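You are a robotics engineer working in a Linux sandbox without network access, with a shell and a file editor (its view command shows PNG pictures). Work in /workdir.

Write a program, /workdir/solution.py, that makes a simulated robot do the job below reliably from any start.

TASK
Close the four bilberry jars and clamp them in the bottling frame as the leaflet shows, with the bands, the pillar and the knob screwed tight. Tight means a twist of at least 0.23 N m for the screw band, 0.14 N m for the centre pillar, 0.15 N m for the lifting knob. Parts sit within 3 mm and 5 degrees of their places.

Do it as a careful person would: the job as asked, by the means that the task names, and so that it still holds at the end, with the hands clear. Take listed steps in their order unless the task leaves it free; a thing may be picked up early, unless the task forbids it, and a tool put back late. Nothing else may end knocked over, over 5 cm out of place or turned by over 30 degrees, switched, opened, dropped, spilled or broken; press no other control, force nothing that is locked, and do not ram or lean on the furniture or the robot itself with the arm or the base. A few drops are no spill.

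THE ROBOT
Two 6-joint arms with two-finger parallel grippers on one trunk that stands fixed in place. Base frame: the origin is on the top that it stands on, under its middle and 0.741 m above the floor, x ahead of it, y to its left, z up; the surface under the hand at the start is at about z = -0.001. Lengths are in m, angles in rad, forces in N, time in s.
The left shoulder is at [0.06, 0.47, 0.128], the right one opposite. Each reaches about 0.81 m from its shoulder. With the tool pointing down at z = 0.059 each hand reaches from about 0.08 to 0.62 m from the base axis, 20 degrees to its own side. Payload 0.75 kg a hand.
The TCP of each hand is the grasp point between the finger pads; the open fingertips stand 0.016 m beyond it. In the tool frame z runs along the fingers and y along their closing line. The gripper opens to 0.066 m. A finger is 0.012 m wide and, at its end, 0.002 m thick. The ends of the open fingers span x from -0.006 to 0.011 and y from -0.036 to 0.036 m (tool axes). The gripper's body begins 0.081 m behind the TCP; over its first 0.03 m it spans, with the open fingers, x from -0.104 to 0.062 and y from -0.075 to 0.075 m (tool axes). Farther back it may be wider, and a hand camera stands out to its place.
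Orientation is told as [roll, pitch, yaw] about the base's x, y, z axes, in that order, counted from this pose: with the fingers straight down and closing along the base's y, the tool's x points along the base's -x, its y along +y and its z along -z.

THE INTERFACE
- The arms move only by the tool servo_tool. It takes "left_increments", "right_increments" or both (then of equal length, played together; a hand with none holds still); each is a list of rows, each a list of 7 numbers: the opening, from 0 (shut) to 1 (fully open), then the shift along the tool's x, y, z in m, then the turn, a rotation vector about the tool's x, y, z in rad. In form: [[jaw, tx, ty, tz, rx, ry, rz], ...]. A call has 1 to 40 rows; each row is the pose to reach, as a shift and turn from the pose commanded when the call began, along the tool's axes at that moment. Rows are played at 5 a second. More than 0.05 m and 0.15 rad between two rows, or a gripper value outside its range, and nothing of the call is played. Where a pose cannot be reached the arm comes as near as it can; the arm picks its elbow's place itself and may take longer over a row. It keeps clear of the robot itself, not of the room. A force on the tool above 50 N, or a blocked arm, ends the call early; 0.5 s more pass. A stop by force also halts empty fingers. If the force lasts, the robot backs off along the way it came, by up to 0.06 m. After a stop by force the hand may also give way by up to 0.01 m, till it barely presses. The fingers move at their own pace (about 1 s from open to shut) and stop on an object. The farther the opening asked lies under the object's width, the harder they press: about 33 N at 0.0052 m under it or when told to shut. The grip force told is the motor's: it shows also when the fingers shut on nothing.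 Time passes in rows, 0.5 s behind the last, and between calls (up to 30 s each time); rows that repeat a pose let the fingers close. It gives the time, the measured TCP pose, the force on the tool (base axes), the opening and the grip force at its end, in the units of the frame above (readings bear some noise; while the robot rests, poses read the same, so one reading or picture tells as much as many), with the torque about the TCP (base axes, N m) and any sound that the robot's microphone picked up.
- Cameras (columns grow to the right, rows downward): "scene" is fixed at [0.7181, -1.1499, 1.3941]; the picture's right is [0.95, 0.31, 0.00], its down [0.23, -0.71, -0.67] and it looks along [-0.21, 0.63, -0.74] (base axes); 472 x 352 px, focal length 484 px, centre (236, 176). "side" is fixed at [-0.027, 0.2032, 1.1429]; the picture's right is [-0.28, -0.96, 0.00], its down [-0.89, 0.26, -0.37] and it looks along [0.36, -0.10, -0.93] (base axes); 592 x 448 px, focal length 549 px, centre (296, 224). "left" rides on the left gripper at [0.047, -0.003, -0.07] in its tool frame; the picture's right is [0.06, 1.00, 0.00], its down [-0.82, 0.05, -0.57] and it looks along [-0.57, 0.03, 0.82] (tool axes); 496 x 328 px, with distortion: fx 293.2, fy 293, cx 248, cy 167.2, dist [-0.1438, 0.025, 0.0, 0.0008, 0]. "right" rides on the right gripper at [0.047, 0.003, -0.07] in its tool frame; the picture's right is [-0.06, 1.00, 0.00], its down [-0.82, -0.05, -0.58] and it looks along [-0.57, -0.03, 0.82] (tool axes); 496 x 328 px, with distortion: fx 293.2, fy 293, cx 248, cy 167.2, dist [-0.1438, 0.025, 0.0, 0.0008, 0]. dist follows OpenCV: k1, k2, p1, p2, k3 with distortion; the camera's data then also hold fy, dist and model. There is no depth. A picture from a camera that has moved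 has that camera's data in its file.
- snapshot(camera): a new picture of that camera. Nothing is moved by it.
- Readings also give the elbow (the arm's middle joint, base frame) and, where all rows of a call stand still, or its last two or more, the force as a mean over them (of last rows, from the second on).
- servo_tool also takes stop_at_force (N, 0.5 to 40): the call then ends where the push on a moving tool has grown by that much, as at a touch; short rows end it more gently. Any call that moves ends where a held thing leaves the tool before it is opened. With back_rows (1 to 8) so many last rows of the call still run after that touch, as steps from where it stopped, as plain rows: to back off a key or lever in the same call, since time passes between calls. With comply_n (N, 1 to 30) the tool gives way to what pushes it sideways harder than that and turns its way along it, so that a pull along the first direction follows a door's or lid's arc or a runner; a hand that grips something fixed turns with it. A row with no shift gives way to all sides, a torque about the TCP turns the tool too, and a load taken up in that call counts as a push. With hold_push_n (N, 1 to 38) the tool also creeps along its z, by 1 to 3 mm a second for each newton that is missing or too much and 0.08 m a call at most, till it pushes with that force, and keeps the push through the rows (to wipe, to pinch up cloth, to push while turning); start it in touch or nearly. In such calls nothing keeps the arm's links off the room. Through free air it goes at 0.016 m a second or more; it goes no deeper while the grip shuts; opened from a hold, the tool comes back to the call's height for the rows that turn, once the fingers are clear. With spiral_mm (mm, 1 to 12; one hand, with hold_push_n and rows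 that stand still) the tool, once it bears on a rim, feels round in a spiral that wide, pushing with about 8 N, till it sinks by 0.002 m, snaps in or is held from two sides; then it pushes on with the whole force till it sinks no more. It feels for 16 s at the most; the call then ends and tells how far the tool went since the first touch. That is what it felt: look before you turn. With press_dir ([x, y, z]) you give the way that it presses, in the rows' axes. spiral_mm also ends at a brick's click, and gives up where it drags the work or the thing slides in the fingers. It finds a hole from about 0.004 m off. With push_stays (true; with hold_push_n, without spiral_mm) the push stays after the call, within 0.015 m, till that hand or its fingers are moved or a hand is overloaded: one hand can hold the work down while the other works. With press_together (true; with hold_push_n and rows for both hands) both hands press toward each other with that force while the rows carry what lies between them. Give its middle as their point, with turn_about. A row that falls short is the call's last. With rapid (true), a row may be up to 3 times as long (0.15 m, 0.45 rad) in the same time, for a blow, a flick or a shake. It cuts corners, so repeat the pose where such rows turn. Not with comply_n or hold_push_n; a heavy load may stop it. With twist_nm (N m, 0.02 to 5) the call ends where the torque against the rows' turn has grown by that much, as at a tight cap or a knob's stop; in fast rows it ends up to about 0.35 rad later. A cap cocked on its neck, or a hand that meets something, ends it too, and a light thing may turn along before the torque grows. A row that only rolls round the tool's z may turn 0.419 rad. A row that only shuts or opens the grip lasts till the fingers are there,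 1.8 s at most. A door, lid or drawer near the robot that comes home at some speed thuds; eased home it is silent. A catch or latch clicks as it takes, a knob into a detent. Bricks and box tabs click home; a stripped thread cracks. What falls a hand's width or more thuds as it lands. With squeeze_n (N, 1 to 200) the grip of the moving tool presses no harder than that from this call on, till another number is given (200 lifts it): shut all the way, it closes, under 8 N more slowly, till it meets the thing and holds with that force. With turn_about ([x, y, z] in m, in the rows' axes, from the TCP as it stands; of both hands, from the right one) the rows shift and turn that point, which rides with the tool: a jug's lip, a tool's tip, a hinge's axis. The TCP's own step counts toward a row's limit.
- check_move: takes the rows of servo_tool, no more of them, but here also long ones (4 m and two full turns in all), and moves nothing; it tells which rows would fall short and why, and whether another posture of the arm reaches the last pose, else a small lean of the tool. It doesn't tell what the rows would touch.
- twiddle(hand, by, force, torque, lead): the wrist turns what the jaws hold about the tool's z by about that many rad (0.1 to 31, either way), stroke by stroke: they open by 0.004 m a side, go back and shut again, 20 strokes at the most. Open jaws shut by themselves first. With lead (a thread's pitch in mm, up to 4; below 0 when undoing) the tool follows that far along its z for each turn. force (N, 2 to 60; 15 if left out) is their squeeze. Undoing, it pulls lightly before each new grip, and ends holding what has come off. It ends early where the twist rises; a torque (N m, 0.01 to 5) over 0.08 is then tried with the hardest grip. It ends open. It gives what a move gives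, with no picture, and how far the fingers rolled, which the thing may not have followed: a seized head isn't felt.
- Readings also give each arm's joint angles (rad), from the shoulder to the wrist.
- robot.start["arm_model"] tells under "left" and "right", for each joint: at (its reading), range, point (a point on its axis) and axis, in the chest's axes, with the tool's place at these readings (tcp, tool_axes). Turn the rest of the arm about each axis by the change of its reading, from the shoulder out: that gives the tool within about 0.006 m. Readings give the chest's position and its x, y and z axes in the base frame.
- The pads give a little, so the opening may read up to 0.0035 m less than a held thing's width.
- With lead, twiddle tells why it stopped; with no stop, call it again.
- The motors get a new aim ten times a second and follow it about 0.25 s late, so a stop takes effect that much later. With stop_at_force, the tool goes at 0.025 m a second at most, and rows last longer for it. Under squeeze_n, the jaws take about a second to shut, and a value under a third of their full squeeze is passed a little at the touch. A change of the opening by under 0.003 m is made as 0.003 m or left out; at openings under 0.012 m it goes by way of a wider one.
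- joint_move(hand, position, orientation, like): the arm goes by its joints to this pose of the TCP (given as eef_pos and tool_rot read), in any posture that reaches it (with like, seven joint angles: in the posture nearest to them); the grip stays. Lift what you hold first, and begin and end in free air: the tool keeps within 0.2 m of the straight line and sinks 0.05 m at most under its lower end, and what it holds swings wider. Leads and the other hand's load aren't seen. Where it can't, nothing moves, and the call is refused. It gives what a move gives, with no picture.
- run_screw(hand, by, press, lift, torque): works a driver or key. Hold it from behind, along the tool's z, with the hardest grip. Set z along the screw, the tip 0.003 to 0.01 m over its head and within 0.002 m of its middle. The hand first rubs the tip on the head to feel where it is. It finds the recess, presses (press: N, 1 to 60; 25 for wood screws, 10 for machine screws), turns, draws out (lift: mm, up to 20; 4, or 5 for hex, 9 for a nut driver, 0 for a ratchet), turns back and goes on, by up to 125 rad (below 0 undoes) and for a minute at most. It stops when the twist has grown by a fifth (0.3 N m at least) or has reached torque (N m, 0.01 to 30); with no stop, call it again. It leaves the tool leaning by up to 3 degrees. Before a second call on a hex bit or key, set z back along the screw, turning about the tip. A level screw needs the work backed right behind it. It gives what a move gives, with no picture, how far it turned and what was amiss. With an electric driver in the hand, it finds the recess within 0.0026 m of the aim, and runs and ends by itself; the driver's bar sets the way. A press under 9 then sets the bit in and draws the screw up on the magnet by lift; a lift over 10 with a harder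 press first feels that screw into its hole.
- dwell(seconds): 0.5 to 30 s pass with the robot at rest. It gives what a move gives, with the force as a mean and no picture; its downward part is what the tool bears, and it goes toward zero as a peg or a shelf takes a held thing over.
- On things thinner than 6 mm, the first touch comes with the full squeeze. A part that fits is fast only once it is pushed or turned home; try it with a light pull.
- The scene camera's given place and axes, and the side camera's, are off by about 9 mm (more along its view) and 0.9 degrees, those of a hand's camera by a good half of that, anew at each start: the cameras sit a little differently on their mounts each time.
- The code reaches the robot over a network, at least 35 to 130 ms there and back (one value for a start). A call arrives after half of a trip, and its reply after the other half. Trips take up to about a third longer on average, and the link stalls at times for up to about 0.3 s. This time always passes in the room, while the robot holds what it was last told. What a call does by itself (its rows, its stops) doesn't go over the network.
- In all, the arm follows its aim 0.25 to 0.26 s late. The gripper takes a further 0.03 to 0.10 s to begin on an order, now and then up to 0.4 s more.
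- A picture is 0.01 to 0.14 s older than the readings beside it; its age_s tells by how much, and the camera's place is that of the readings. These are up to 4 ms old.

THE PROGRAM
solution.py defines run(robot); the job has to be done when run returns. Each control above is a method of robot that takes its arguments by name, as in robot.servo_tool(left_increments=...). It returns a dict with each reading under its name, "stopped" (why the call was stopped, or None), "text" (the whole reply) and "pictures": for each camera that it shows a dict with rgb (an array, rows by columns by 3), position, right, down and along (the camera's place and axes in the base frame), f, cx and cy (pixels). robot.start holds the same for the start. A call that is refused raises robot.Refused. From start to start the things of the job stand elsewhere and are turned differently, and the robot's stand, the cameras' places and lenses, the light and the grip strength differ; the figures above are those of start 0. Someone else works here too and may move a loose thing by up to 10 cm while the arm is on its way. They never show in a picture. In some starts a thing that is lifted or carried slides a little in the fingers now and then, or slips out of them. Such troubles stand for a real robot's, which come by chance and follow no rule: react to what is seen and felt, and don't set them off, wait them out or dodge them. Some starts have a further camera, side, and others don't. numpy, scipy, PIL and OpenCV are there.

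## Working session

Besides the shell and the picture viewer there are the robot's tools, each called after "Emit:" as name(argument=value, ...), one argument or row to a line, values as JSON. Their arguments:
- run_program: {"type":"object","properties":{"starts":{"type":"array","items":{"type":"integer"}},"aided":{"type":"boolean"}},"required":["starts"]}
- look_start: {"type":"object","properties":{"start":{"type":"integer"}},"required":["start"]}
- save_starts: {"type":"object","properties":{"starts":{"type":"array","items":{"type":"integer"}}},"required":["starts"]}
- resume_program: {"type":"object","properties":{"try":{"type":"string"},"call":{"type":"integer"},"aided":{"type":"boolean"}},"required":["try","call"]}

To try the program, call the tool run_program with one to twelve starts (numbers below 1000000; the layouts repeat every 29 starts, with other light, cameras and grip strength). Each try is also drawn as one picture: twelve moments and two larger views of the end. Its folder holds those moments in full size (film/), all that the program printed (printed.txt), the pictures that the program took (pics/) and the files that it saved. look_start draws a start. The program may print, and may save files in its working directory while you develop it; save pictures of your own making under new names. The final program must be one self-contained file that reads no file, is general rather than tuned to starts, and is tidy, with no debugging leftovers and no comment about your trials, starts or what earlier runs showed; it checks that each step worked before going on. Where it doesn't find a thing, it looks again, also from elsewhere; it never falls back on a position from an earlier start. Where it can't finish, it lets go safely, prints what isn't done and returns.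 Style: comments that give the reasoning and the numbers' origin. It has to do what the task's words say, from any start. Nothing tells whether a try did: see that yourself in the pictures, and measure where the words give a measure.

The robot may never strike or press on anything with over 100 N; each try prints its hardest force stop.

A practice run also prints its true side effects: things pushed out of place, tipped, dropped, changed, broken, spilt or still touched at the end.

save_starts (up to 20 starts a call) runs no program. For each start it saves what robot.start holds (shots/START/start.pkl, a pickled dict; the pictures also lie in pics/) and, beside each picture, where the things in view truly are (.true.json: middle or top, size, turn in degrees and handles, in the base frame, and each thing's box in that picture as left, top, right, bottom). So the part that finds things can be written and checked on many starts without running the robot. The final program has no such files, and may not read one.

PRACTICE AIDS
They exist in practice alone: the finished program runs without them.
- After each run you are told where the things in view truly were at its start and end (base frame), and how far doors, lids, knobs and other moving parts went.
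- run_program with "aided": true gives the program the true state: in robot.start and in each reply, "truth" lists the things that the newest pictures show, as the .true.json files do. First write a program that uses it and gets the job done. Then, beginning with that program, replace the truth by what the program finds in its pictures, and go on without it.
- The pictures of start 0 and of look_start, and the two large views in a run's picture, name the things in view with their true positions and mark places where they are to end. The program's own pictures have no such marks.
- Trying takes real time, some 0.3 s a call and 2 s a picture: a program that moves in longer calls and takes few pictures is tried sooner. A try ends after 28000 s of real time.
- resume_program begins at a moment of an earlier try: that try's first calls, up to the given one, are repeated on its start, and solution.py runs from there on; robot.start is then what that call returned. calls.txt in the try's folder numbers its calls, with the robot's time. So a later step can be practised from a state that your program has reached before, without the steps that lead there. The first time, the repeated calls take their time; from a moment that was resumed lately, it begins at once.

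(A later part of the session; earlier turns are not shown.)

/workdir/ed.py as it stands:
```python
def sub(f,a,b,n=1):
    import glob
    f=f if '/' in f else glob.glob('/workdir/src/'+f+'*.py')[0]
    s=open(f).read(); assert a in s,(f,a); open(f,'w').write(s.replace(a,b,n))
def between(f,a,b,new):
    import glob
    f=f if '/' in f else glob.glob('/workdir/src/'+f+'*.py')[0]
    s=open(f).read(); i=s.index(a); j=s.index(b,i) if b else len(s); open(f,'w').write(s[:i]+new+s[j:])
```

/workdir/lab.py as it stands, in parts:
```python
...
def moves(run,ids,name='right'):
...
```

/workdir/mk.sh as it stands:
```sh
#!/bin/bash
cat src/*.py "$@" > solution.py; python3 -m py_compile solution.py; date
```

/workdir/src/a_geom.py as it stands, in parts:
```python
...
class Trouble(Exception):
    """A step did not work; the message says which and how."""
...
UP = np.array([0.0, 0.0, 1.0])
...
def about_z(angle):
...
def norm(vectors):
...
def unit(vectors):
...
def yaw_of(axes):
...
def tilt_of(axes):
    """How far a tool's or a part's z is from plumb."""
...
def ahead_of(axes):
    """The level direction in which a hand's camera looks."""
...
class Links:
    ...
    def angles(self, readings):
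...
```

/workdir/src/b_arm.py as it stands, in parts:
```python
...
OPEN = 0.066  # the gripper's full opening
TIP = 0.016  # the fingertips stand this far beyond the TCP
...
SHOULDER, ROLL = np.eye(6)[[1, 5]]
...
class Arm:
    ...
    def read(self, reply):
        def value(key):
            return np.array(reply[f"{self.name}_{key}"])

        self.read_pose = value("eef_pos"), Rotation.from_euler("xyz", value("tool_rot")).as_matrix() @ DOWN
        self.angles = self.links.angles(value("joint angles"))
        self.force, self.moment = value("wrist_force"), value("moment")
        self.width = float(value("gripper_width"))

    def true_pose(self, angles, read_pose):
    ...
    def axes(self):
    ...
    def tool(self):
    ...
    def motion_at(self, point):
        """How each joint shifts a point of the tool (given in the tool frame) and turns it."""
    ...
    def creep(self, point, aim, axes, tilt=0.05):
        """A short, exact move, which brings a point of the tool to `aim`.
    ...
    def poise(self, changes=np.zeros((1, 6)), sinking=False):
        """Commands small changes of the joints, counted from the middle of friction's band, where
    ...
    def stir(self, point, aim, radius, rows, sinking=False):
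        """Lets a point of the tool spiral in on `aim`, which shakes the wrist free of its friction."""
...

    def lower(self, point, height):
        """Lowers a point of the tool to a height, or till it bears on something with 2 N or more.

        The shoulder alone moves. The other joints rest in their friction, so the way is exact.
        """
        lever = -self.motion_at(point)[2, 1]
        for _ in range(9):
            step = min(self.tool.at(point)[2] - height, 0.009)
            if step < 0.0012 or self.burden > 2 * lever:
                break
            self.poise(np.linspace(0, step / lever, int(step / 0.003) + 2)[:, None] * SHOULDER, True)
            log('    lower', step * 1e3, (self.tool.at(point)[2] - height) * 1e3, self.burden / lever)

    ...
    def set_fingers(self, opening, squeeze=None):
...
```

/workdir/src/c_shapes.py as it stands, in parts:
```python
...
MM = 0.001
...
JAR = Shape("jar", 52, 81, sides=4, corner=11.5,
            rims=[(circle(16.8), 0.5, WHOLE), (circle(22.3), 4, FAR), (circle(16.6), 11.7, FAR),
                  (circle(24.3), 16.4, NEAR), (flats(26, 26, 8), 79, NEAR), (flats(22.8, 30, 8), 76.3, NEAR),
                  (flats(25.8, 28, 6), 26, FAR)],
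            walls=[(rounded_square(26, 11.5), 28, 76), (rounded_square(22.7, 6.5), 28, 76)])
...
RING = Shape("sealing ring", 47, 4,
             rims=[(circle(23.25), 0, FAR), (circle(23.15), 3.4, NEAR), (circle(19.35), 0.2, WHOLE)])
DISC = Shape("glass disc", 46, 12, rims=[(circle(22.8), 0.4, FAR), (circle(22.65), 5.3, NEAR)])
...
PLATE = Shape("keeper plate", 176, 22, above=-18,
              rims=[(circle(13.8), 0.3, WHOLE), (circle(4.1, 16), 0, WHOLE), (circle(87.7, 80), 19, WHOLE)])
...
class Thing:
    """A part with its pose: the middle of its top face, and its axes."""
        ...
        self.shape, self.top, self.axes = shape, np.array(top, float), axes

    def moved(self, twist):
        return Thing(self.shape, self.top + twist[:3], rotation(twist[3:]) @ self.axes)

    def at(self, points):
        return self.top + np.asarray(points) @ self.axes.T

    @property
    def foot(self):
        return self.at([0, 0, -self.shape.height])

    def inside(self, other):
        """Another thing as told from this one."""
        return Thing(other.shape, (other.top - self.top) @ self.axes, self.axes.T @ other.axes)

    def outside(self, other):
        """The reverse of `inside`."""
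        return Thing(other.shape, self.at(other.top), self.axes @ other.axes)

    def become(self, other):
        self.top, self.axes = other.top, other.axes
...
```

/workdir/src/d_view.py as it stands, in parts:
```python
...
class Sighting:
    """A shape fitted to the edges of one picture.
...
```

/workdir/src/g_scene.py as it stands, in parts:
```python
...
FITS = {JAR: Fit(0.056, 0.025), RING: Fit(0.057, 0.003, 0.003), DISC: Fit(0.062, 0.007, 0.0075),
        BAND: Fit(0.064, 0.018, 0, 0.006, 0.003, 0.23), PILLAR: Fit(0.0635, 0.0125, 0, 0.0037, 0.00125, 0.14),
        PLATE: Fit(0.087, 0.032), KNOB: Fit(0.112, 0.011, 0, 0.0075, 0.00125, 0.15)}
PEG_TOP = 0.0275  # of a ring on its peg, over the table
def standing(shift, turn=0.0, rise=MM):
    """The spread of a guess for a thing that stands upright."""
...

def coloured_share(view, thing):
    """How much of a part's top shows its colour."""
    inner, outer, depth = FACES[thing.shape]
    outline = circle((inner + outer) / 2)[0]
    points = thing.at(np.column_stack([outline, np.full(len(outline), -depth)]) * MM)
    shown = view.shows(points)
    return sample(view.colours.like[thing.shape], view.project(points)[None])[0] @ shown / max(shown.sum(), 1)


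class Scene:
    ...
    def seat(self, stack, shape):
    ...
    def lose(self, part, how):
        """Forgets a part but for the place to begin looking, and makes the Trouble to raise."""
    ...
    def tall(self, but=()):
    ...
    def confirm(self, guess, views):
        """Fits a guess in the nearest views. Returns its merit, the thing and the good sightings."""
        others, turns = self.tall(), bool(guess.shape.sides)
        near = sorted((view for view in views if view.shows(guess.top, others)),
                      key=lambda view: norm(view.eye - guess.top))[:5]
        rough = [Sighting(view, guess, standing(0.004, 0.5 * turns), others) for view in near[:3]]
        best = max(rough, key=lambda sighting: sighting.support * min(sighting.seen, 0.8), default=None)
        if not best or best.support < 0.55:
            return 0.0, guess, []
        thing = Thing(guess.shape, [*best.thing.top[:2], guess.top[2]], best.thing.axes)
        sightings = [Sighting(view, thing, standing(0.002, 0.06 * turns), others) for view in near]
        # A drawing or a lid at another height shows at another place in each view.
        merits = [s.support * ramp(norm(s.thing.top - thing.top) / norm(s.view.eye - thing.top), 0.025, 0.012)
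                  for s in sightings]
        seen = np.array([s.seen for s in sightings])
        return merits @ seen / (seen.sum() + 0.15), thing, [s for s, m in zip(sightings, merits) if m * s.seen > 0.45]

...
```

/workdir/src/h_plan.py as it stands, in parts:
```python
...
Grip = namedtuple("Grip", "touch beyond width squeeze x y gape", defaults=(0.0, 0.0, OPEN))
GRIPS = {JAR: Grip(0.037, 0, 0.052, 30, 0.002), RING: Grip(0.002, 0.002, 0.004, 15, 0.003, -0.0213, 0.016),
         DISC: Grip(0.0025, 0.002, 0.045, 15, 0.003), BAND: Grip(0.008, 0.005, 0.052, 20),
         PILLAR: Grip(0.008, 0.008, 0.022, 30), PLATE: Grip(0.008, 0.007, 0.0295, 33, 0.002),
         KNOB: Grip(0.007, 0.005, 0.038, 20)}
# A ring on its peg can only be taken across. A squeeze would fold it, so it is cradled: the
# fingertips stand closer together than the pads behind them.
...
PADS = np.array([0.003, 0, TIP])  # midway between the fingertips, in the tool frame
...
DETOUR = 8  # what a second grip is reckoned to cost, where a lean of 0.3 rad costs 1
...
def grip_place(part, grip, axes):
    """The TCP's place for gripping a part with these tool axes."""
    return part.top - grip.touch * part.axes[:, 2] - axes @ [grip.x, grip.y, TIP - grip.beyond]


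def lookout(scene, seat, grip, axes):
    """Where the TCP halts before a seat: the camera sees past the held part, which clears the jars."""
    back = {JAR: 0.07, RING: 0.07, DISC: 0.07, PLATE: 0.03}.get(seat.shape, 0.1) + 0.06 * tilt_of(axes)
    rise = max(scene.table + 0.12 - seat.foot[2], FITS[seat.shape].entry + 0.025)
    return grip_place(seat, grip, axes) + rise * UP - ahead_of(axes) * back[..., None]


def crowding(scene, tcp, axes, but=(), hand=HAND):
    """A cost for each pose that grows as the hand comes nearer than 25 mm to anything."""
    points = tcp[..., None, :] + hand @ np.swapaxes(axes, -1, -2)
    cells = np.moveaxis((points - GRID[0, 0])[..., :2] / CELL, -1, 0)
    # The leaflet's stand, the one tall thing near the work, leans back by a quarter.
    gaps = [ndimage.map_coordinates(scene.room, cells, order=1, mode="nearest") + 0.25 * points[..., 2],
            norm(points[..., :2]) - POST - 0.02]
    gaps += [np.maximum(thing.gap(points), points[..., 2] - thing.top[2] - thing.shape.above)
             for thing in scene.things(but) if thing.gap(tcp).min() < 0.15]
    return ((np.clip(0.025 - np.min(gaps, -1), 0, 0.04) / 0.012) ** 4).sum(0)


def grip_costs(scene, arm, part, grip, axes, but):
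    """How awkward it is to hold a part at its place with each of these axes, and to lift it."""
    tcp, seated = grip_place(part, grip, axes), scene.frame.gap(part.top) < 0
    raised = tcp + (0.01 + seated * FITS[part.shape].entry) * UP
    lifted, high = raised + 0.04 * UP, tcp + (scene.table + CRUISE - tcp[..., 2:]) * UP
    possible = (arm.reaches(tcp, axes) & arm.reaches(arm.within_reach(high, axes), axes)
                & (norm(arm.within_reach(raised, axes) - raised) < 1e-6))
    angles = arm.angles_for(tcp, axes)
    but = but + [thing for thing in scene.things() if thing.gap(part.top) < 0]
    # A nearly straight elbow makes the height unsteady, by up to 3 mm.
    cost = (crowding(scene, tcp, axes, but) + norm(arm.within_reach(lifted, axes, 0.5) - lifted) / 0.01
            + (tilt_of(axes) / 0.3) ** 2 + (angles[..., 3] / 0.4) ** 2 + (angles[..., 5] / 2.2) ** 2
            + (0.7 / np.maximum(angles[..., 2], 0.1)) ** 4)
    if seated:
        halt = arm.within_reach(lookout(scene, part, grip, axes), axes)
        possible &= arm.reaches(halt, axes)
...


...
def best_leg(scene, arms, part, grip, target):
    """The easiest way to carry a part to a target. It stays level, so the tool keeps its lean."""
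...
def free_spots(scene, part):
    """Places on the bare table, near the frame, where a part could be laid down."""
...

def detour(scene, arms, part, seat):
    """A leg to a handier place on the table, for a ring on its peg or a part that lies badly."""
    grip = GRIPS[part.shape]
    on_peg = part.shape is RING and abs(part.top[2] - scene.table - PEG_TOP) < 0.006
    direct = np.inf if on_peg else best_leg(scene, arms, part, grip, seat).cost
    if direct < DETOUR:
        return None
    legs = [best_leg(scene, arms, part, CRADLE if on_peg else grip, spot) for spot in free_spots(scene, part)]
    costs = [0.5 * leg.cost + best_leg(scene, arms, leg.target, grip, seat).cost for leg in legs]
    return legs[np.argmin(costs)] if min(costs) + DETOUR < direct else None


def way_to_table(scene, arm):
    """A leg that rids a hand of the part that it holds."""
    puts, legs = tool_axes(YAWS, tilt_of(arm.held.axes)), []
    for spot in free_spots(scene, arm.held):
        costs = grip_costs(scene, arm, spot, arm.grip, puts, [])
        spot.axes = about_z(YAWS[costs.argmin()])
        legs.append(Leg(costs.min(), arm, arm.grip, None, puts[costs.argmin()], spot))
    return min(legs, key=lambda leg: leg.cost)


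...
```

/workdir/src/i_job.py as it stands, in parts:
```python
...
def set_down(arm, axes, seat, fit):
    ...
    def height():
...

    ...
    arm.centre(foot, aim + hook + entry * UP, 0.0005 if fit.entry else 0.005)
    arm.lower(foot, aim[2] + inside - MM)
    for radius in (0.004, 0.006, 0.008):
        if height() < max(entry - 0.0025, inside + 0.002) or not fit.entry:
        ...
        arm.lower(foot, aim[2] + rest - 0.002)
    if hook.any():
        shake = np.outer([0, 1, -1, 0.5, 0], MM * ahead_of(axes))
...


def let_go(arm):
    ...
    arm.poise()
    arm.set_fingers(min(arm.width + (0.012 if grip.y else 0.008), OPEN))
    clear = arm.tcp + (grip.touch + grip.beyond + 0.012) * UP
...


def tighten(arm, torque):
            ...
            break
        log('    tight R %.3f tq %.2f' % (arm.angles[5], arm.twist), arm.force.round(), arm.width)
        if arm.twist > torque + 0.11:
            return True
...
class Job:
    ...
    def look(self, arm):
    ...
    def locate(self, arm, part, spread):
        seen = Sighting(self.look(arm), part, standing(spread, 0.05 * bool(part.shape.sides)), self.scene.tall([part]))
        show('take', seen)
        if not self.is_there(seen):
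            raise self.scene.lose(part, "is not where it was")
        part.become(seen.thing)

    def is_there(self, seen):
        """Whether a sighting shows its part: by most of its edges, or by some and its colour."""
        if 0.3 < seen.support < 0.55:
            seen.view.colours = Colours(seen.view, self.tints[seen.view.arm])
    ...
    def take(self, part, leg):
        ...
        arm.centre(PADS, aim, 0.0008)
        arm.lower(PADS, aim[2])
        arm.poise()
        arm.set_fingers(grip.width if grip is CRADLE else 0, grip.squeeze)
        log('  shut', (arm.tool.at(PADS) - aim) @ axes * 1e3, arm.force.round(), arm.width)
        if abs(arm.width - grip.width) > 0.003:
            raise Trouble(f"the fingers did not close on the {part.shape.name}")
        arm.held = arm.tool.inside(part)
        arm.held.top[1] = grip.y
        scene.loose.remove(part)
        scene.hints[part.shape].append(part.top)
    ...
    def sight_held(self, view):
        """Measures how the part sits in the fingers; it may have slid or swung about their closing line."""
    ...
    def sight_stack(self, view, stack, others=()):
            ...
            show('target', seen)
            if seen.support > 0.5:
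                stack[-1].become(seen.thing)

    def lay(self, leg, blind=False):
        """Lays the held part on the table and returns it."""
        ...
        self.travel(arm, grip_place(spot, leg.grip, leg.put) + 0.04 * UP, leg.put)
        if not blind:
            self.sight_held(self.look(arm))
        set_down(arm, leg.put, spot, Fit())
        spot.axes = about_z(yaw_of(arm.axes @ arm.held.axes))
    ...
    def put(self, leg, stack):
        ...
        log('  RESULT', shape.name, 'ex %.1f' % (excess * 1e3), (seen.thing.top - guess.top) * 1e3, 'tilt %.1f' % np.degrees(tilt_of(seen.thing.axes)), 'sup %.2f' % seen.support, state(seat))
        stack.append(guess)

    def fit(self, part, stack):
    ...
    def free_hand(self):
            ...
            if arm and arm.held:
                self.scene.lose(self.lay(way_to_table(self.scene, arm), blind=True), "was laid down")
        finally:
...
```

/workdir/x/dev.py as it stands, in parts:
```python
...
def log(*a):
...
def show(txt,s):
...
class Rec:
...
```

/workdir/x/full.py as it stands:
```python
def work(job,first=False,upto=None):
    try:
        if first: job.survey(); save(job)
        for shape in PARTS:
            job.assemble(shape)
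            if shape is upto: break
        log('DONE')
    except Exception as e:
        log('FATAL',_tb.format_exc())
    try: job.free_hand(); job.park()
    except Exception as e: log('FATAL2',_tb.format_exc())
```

View /tmp/m.png

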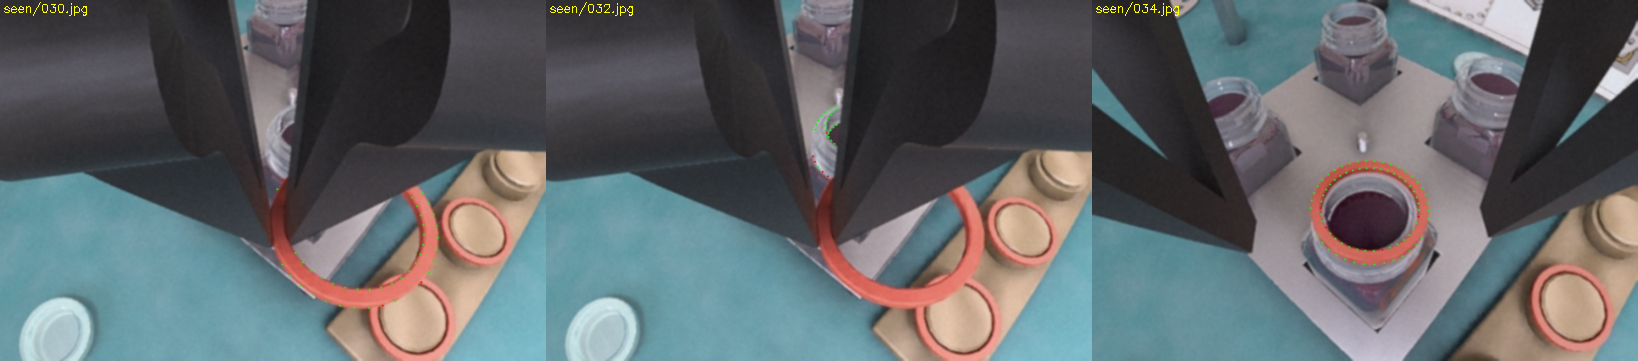

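```bash
cd /workdir && python3 - <<'EOF'
from ed import *
between('b','    def lower(self, point, height):','    @property\n    def twist','''    def lower(self, point, height, beyond=0.0):
        """Lowers a point of the tool to a height and gently `beyond` it, or till it bears on something.

        The shoulder alone moves. The other joints rest in their friction, so the way is exact.
        """
        lever = -self.motion_at(point)[2, 1]
        for _ in range(12):
            above = self.tool.at(point)[2] - height
            if above + beyond < 0.0012 or self.burden > 2 * lever:
                break
            step = np.clip(above, min(beyond, 0.0025), 0.009)
            self.poise(np.linspace(0, step / lever, int(step / 0.003) + 2)[:, None] * SHOULDER, True)
            log('    lower', step * 1e3, (self.tool.at(point)[2] - height) * 1e3, self.burden / lever)

''')
sub('b','''        self.width = float(value("gripper_width"))
''','''        self.width, self.pinch = float(value("gripper_width")), float(value("grasp_force"))
''')
sub('g','''def coloured_share(''','''def sight_loose(view, guess, shift, turn, others):
    """Fits a loose part. A ring may also lie askew, on the edge of its peg or of the rack."""
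    seen = Sighting(view, guess, standing(shift, turn * bool(guess.shape.sides)), others)
    if guess.shape is RING and seen.support < 0.8:
        askew = Sighting(view, guess, [shift, shift, 0.004, 0.2, 0.2, 0], others)
        return askew if askew.support > seen.support + 0.15 else seen
    return seen


def coloured_share(''')
sub('g','rough = [Sighting(view, guess, standing(0.004, 0.5 * turns), others) for view in near[:3]]','rough = [sight_loose(view, guess, 0.004, 0.5, others) for view in near[:3]]')
sub('g','''        thing = Thing(guess.shape, [*best.thing.top[:2], guess.top[2]], best.thing.axes)
''','''        thing = best.thing
        if not thing.askew:
            thing = Thing(guess.shape, [*thing.top[:2], guess.top[2]], about_z(yaw_of(thing.axes)))
''')
sub('c','''    def inside(self, other):''','''    @property
    def askew(self):
        """Whether it leans by more than a fit errs (3 degrees)."""
        return tilt_of(self.axes) > 0.052

    def inside(self, other):''')
between('h','# A ring on its peg','PADS =','''# A ring on its peg can only be taken across. A squeeze would fold it, so it is cradled: with the
# fingertips on the rack's board it lies just above the pads, which stand out by a millimetre.
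CRADLE = Grip(0.002, 0.013, 0.0448, 200, 0.003, 0, 0.053)
''')
between('h','    return part.top - grip.touch','\n\ndef lookout','''    normal = part.axes[:, 2]
    across = unit(axes[..., 1] - np.multiply.outer(axes[..., 1] @ normal / normal[2], UP))
    return part.top - grip.touch * normal - grip.y * across - axes @ [grip.x, 0, TIP - grip.beyond]
''')
sub('h','''            + (tilt_of(axes) / 0.3) ** 2 + (angles[..., 3] / 0.4) ** 2 + (angles[..., 5] / 2.2) ** 2
            + (0.7 / np.maximum(angles[..., 2], 0.1)) ** 4)
''','''            + (tilt_of(axes) / (0.07 if grip is CRADLE else 0.3)) ** 2
            + (angles[..., 3] / 0.4) ** 2 + (angles[..., 5] / 2.2) ** 2 + (0.7 / np.maximum(angles[..., 2], 0.1)) ** 4)
    if part.askew:  # a wall is taken where it is highest, anything else where it is level
        cost += ((axes[..., :2, 1] @ unit(part.axes[:2, 2]) - np.sign(grip.y)) / 0.2) ** 2
''')
between('h','def detour(','def way_to_table','''def detour(scene, arms, part, seat):
    """A leg to a handier place on the table, for a part that lies badly; or None.

    A ring goes on its jar only by its wall and from the bare table, for that grip is exact.
    """
    grip = GRIPS[part.shape]
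    grips, direct = [grip], np.inf
    if part.askew:
        grips = [grip, grip._replace(y=-grip.y)]
    elif part.shape is RING and abs(part.top[2] - scene.table - PEG_TOP) < 0.006:
        grips = [CRADLE]
    else:
        direct = best_leg(scene, arms, part, grip, seat).cost
    if direct < DETOUR:
        return None
    legs = [best_leg(scene, arms, part, first, spot) for first in set(grips) for spot in free_spots(scene, part)]
    costs = [0.5 * leg.cost + best_leg(scene, arms, leg.target, grip, seat).cost for leg in legs]
    return legs[np.argmin(costs)] if min(costs) + DETOUR < direct else None


''')
between('h','    back = {JAR: 0.07','\n\ndef crowding','''    back = {JAR: 0.07, RING: 0.005, DISC: 0.07, PLATE: 0.03}.get(seat.shape, 0.1) + 0.06 * tilt_of(axes)
    rise = max(scene.table + 0.12 - seat.foot[2], FITS[seat.shape].entry + 0.025)
    beside = grip._replace(y=-grip.y / 2)
    return grip_place(seat, beside, axes) + rise * UP - ahead_of(axes) * back[..., None]
''')
between('i','''    arm.lower(foot, aim[2] + inside - MM)
    for radius''','    if hook.any():','''    beyond = 0.005 if inside == rest else 0.001
    arm.lower(foot, aim[2] + inside, beyond)
    for radius in (0.004, 0.006, 0.008):
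        if height() < max(entry - 0.0025, inside + 0.002) or not fit.entry:
            break
        log('  STIR', radius)
        arm.stir(foot, aim, radius, 16, True)
        arm.lower(foot, aim[2] + inside, beyond)
    if inside > rest and height() < entry - 0.0025:
        if inside > rest + 0.004:
            arm.creep(foot, np.array([*arm.tool.at(foot)[:2], aim[2] + rest + 0.003]), axes, 0.01)
        arm.lower(foot, aim[2] + rest, 0.005)
''')
sub('i','arm.set_fingers(min(arm.width + (0.012 if grip.y else 0.008), OPEN))','arm.set_fingers(OPEN if grip is CRADLE else min(arm.width + (0.012 if grip.y else 0.008), OPEN))')
between('i','        seen = Sighting(self.look(arm), part, standing(spread','    def is_there','''        seen = sight_loose(self.look(arm), part, spread, 0.05, self.scene.tall([part]))
        show('take', seen)
        if not self.is_there(seen):
            raise self.scene.lose(part, "is not where it was")
        tipped = norm(seen.thing.axes[:, 2] - part.axes[:, 2]) > 0.15
        part.become(seen.thing)
        if tipped:
            raise Trouble(f"the {part.shape.name} needs another grip")

''')
sub('i','''        arm.lower(PADS, aim[2])
''','''        arm.lower(PADS, aim[2], 0.005 * (part.shape is RING))
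''')
between('i','''        if abs(arm.width - grip.width) > 0.003:
            raise Trouble(f"the fingers''','        scene.loose.remove(part)','''        if abs(arm.width - grip.width) > 0.003 or (grip is CRADLE and arm.pinch > 5):
            raise Trouble(f"the fingers did not close properly on the {part.shape.name}")
        top = aim + axes @ [grip.x - PADS[0], 0, -grip.beyond] + grip.touch * UP
        arm.held = arm.tool.inside(Thing(part.shape, top, about_z(yaw_of(part.axes))))
        arm.held.top[1] = grip.y
''')
sub('i',"arm.force.round(), arm.width)\n        if abs","arm.force.round(), arm.width, arm.pinch)\n        if abs")
sub('i','''    def lay(self, leg, blind=False):''','''    def lay(self, leg):''')
sub('i','''        if not blind:
            self.sight_held(self.look(arm))
''','')
sub('i',', blind=True)',')')
sub('i','''            if seen.support > 0.5:
                stack[-1]''','''            if seen.support > 0.5 and seen.seen > 0.5:
                stack[-1]''')
sub('i','''        stack.append(guess)
''','''        if not self.is_there(seen):
            raise scene.lose(guess, "is not on its seat")
        if shape in (RING, DISC) and seen.thing.askew:
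            scene.loose.append(seen.thing)
            raise Trouble(f"the {shape.name} sits askew")
        stack.append(guess)
''')
EOF
cat > x/r.py <<'EOF'
def run(robot): work(Job(Rec(robot)),True)
EOF
./mk.sh x/dev.py x/full.py x/r.py; cat > lr <<'EOF'
#!/bin/bash
# lr RUN : per start, one-line digest
for d in runs/$1*; do python3 - $d <<'P'
import sys,re
o=[]; L=open(sys.argv[1]+'/log.txt').read().split('\n'); st=0
for k,l in enumerate(L):
    n=l[:4].strip()
    if 'STIR' in l: st+=1
    if 'RESULT' in l:
        w=l.split(' ex ')[0].split()[-1]; o.append({'pillar':'I'}.get(w,w[0].upper())+'s'*st); st=0
    if 'TROUBLE' in l: o.append('[%s %s]'%(n,re.sub('the |sealing |glass |screw |bottling ','',l.split('TROUBLE ')[1])[:50])); st=0
    if 'SEARCH' in l: o.append('?' if 'False' in l else '??')
    if 'DONE' in l: o.append('DONE '+n)
    if 'FATAL' in l: o.append('FATAL '+n+' '+next((x for x in L[k+1:] if x and x[0]!=' '),'')[-90:])
print(sys.argv[1].split('start')[1],' '.join(o))
P
done
EOF
chmod +x lr; ./lr 034 | cut -c1-200
```

```text
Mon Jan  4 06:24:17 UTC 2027
1 J J J [136 jar is not where it was] ? J [196 ring does not show in fingers] ? ? [232 ring does not show in fingers] ? ? [321 ring does not show in fingers] ? ? R [393 ring is not where it was] ? [40
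2 J J J J R [240 fingers did not close on ring] [254 fingers did not close on ring] [267 fingers did not close on ring] R R [362 ring does not show in fingers] ? [387 ring does not show in fingers] ? 
7 J J J J R R [277 ring does not show in fingers] ? ? [312 ring does not show in fingers] ? ? [394 fingers did not close on ring] [402 ring is not where it was] ? [416 ring is not where it was] ? R [5
```

Emit:
run_program(
  starts=[1,2,7,13],
  aided=true,
)

```text
start 1: the program ran to its end; ended at 932 s after 606 calls; force stops 0; side effects: none; picture: runs/037_start1/film.png
truly, at the start (base frame, m): bottling frame middle [0.236, 0.095, 0.018], turned -171.0 degrees; bilberry jar middle [0.396, 0.354, 0.036], turned -115.0 degrees; sealing ring middle [0.233, -0.083, 0.021], turned -97.0 degrees; glass disc middle [0.119, -0.07, 0.001], turned 112.0 degrees; bilberry jar middle [0.195, 0.328, 0.036], turned 53.0 degrees; sealing ring middle [0.306, -0.092, 0.021], turned -97.0 degrees; glass disc middle [0.213, -0.21, 0.001], turned -129.0 degrees; bilberry jar middle [0.509, 0.389, 0.036], turned 122.0 degrees; sealing ring middle [0.38, -0.1, 0.021], turned -97.0 degrees; glass disc middle [0.482, -0.021, 0.001], turned -20.0 degrees; bilberry jar middle [0.429, 0.221, 0.036], turned 69.0 degrees; sealing ring middle [0.453, -0.109, 0.021], turned -97.0 degrees; glass disc middle [0.399, -0.357, 0.001], turned -169.0 degrees; keeper plate middle [0.522, 0.566, 0.006], turned -168.0 degrees; screw band middle [0.321, -0.183, 0.005], turned -98.0 degrees; screw band middle [0.249, -0.342, 0.005], turned -133.0 degrees
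truly, at the end (base frame, m): bottling frame middle [0.235, 0.097, 0.018], turned -170.0 degrees; bilberry jar middle [0.17, 0.143, 0.043], turned -170.0 degrees; sealing ring middle [0.233, -0.083, 0.021], turned -97.0 degrees; glass disc middle [0.119, -0.07, 0.001], turned 112.0 degrees; bilberry jar middle [0.281, 0.162, 0.043], turned 9.0 degrees; sealing ring middle [0.306, -0.092, 0.021], turned -97.0 degrees; glass disc middle [0.213, -0.21, 0.001], turned -129.0 degrees; bilberry jar middle [0.3, 0.052, 0.043], turned 9.0 degrees; sealing ring middle [0.38, -0.1, 0.021], turned -97.0 degrees; glass disc middle [0.482, -0.021, 0.001], turned -20.0 degrees; bilberry jar middle [0.19, 0.033, 0.043], turned 9.0 degrees; sealing ring middle [0.453, -0.109, 0.021], turned -97.0 degrees; glass disc middle [0.399, -0.357, 0.001], turned -169.0 degrees; keeper plate middle [0.522, 0.566, 0.006], turned -168.0 degrees; screw band middle [0.321, -0.183, 0.005], turned -98.0 degrees; screw band middle [0.249, -0.342, 0.005], turned -133.0 degrees

start 2: the program ran to its end; ended at 1997 s after 1051 calls; force stops 0; side effects: none; picture: runs/037_start2/film.png
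truly, at the start (base frame, m): bottling frame middle [0.362, -0.022, 0.014], turned -75.0 degrees; bilberry jar middle [0.137, 0.062, 0.031], turned 15.0 degrees; sealing ring middle [0.324, -0.185, 0.017], turned -81.0 degrees; glass disc middle [0.223, -0.193, -0.003], turned -38.0 degrees; bilberry jar middle [0.421, 0.236, 0.031], turned 3.0 degrees; sealing ring middle [0.397, -0.174, 0.017], turned -81.0 degrees; glass disc middle [0.519, 0.018, -0.003], turned -141.0 degrees; bilberry jar middle [0.131, 0.181, 0.031], turned 29.0 degrees; sealing ring middle [0.47, -0.163, 0.017], turned -81.0 degrees; glass disc middle [0.149, -0.081, -0.003], turned 21.0 degrees; bilberry jar middle [0.263, 0.189, 0.031], turned 161.0 degrees; sealing ring middle [0.543, -0.151, 0.017], turned -81.0 degrees; glass disc middle [0.328, -0.292, -0.003], turned -149.0 degrees; keeper plate middle [0.26, 0.434, 0.002], turned 109.0 degrees; screw band middle [0.581, -0.427, 0.001], turned 65.0 degrees; screw band middle [0.482, -0.476, 0.001], turned -90.0 degrees
truly, at the end (base frame, m): bottling frame middle [0.36, -0.027, 0.014], turned -75.0 degrees; bilberry jar middle [0.428, -0.066, 0.038], turned -75.0 degrees; sealing ring middle [0.428, -0.067, 0.077], turned -168.0 degrees; glass disc middle [0.291, 0.013, 0.078], turned -8.0 degrees; bilberry jar middle [0.4, 0.042, 0.038], turned -75.0 degrees; sealing ring middle [0.399, 0.042, 0.078], turned 85.0 degrees; glass disc middle [0.4, 0.042, 0.078], turned -99.0 degrees; bilberry jar middle [0.32, -0.095, 0.038], turned 15.0 degrees; glass disc middle [0.428, -0.067, 0.078], turned -11.0 degrees; bilberry jar middle [0.291, 0.013, 0.038], turned 105.0 degrees; sealing ring middle [0.292, 0.013, 0.077], turned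 23.0 degrees; glass disc middle [0.32, -0.095, 0.078], turned -120.0 degrees; keeper plate middle [0.36, -0.027, 0.099], turned 37.0 degrees; screw band middle [0.32, -0.095, 0.076], turned 117.0 degrees; screw band middle [0.428, -0.066, 0.076], turned -52.0 degrees; screw band middle [0.291, 0.013, 0.076], turned 11.0 degrees

start 7: the program ran to its end; ended at 854 s after 473 calls; force stops 0; side effects: none; picture: runs/037_start7/film.png
truly, at the start (base frame, m): bottling frame middle [0.321, -0.019, 0.022], turned -82.0 degrees; bilberry jar middle [0.1, 0.241, 0.039], turned 43.0 degrees; sealing ring middle [0.296, -0.191, 0.025], turned -78.0 degrees; glass disc middle [0.427, -0.424, 0.005], turned -169.0 degrees; bilberry jar middle [0.132, 0.073, 0.039], turned 168.0 degrees; sealing ring middle [0.368, -0.175, 0.025], turned -78.0 degrees; glass disc middle [0.526, -0.36, 0.005], turned -5.0 degrees; bilberry jar middle [0.489, 0.013, 0.039], turned 20.0 degrees; sealing ring middle [0.441, -0.16, 0.025], turned -78.0 degrees; glass disc middle [0.117, -0.098, 0.005], turned 155.0 degrees; bilberry jar middle [0.33, 0.216, 0.039], turned -51.0 degrees; sealing ring middle [0.513, -0.144, 0.025], turned -78.0 degrees; glass disc middle [0.507, -0.276, 0.005], turned -94.0 degrees; keeper plate middle [0.326, 0.395, 0.01], turned 91.0 degrees; screw band middle [0.396, -0.28, 0.009], turned -77.0 degrees; screw band middle [0.152, -0.211, 0.009], turned -89.0 degrees
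truly, at the end (base frame, m): bottling frame middle [0.321, -0.019, 0.022], turned -82.0 degrees; bilberry jar middle [0.258, 0.028, 0.046], turned 8.0 degrees; sealing ring middle [0.223, -0.478, 0.001], turned 165.0 degrees; glass disc middle [0.427, -0.424, 0.005], turned -169.0 degrees; bilberry jar middle [0.384, -0.067, 0.046], turned -172.0 degrees; sealing ring middle [0.274, -0.083, 0.086], turned 74.0 degrees; glass disc middle [0.526, -0.36, 0.005], turned -5.0 degrees; bilberry jar middle [0.274, -0.083, 0.046], turned -82.0 degrees; sealing ring middle [0.257, 0.028, 0.086], turned 7.0 degrees; glass disc middle [0.117, -0.098, 0.005], turned 155.0 degrees; bilberry jar middle [0.368, 0.044, 0.046], turned -82.0 degrees; sealing ring middle [0.385, -0.067, 0.086], turned -110.0 degrees; glass disc middle [0.507, -0.276, 0.005], turned -94.0 degrees; keeper plate middle [0.326, 0.395, 0.01], turned 91.0 degrees; screw band middle [0.396, -0.28, 0.009], turned -77.0 degrees; screw band middle [0.152, -0.211, 0.009], turned -89.0 degrees

start 13: the program ran to its end; ended at 1590 s after 853 calls; force stops 0; side effects: none; picture: runs/037_start13/film.png
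truly, at the start (base frame, m): bottling frame middle [0.315, 0.015, 0.021], turned -104.0 degrees; bilberry jar middle [0.251, 0.399, 0.038], turned 159.0 degrees; sealing ring middle [0.232, -0.135, 0.024], turned -108.0 degrees; glass disc middle [0.497, -0.315, 0.004], turned 136.0 degrees; bilberry jar middle [0.322, 0.286, 0.038], turned 123.0 degrees; sealing ring middle [0.302, -0.158, 0.024], turned -108.0 degrees; glass disc middle [0.243, -0.261, 0.004], turned 68.0 degrees; bilberry jar middle [0.469, 0.146, 0.038], turned 75.0 degrees; sealing ring middle [0.373, -0.181, 0.024], turned -108.0 degrees; glass disc middle [0.112, -0.307, 0.004], turned -145.0 degrees; bilberry jar middle [0.137, 0.239, 0.038], turned 171.0 degrees; sealing ring middle [0.443, -0.204, 0.024], turned -108.0 degrees; glass disc middle [0.402, -0.317, 0.004], turned 11.0 degrees; keeper plate middle [0.482, 0.42, 0.009], turned -102.0 degrees; screw band middle [0.196, -0.339, 0.008], turned -170.0 degrees; screw band middle [0.279, -0.368, 0.008], turned 25.0 degrees
truly, at the end (base frame, m): bottling frame middle [0.315, 0.015, 0.021], turned -104.0 degrees; bilberry jar middle [0.383, 0.055, 0.045], turned 164.0 degrees; sealing ring middle [0.384, 0.055, 0.084], turned -40.0 degrees; glass disc middle [0.383, 0.056, 0.085], turned -179.0 degrees; bilberry jar middle [0.247, -0.026, 0.045], turned 74.0 degrees; sealing ring middle [0.356, -0.054, 0.084], turned -39.0 degrees; glass disc middle [0.274, 0.083, 0.085], turned 97.0 degrees; bilberry jar middle [0.356, -0.053, 0.045], turned -16.0 degrees; sealing ring middle [0.248, -0.026, 0.084], turned -52.0 degrees; glass disc middle [0.247, -0.026, 0.085], turned -178.0 degrees; bilberry jar middle [0.274, 0.083,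 0.045], turned 164.0 degrees; sealing ring middle [0.274, 0.082, 0.084], turned 128.0 degrees; glass disc middle [0.356, -0.054, 0.085], turned 53.0 degrees; keeper plate middle [0.482, 0.42, 0.009], turned -102.0 degrees; screw band middle [0.274, 0.083, 0.083], turned -118.0 degrees; screw band middle [0.356, -0.053, 0.083], turned 64.0 degrees
```

```bash
cd /workdir; ./lr 037
```

```text
1 [59 jar slipped out of fingers] ? [90 jar slipped out of fingers] ? ? ?? ?? ?? ?? J ? ?? ?? ?? ?? [307 jar does not go in] ? ? ?? ?? ?? ?? J ? ?? ?? ?? ?? J ? ?? ?? ?? ?? FATAL 605 <run_path>.Trouble: a jar was not found
13 [53 jar is not where it was] ? J J J [167 frame is not where it was] ? J R R R R D D D D B B B B ? ? ? ? ?? ?? ?? ?? FATAL 852 <run_path>.Trouble: a centre pillar was not found
2 J J J J R R R R D D D D B B B B I P Ksss DONE 1049
7 J [91 jar slipped out of fingers] ? J Js J R [274 ring is not where it was] ? R [330 ring sits askew] [356 ring is not where it was] ? R R [449 ring needs another grip] [451 ring is not where it was] ? [455 ring needs another grip] [468 fingers did not close properly on ring] FATAL 468 <run_path>.Trouble: the fingers did not close properly on the sealing ring
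```

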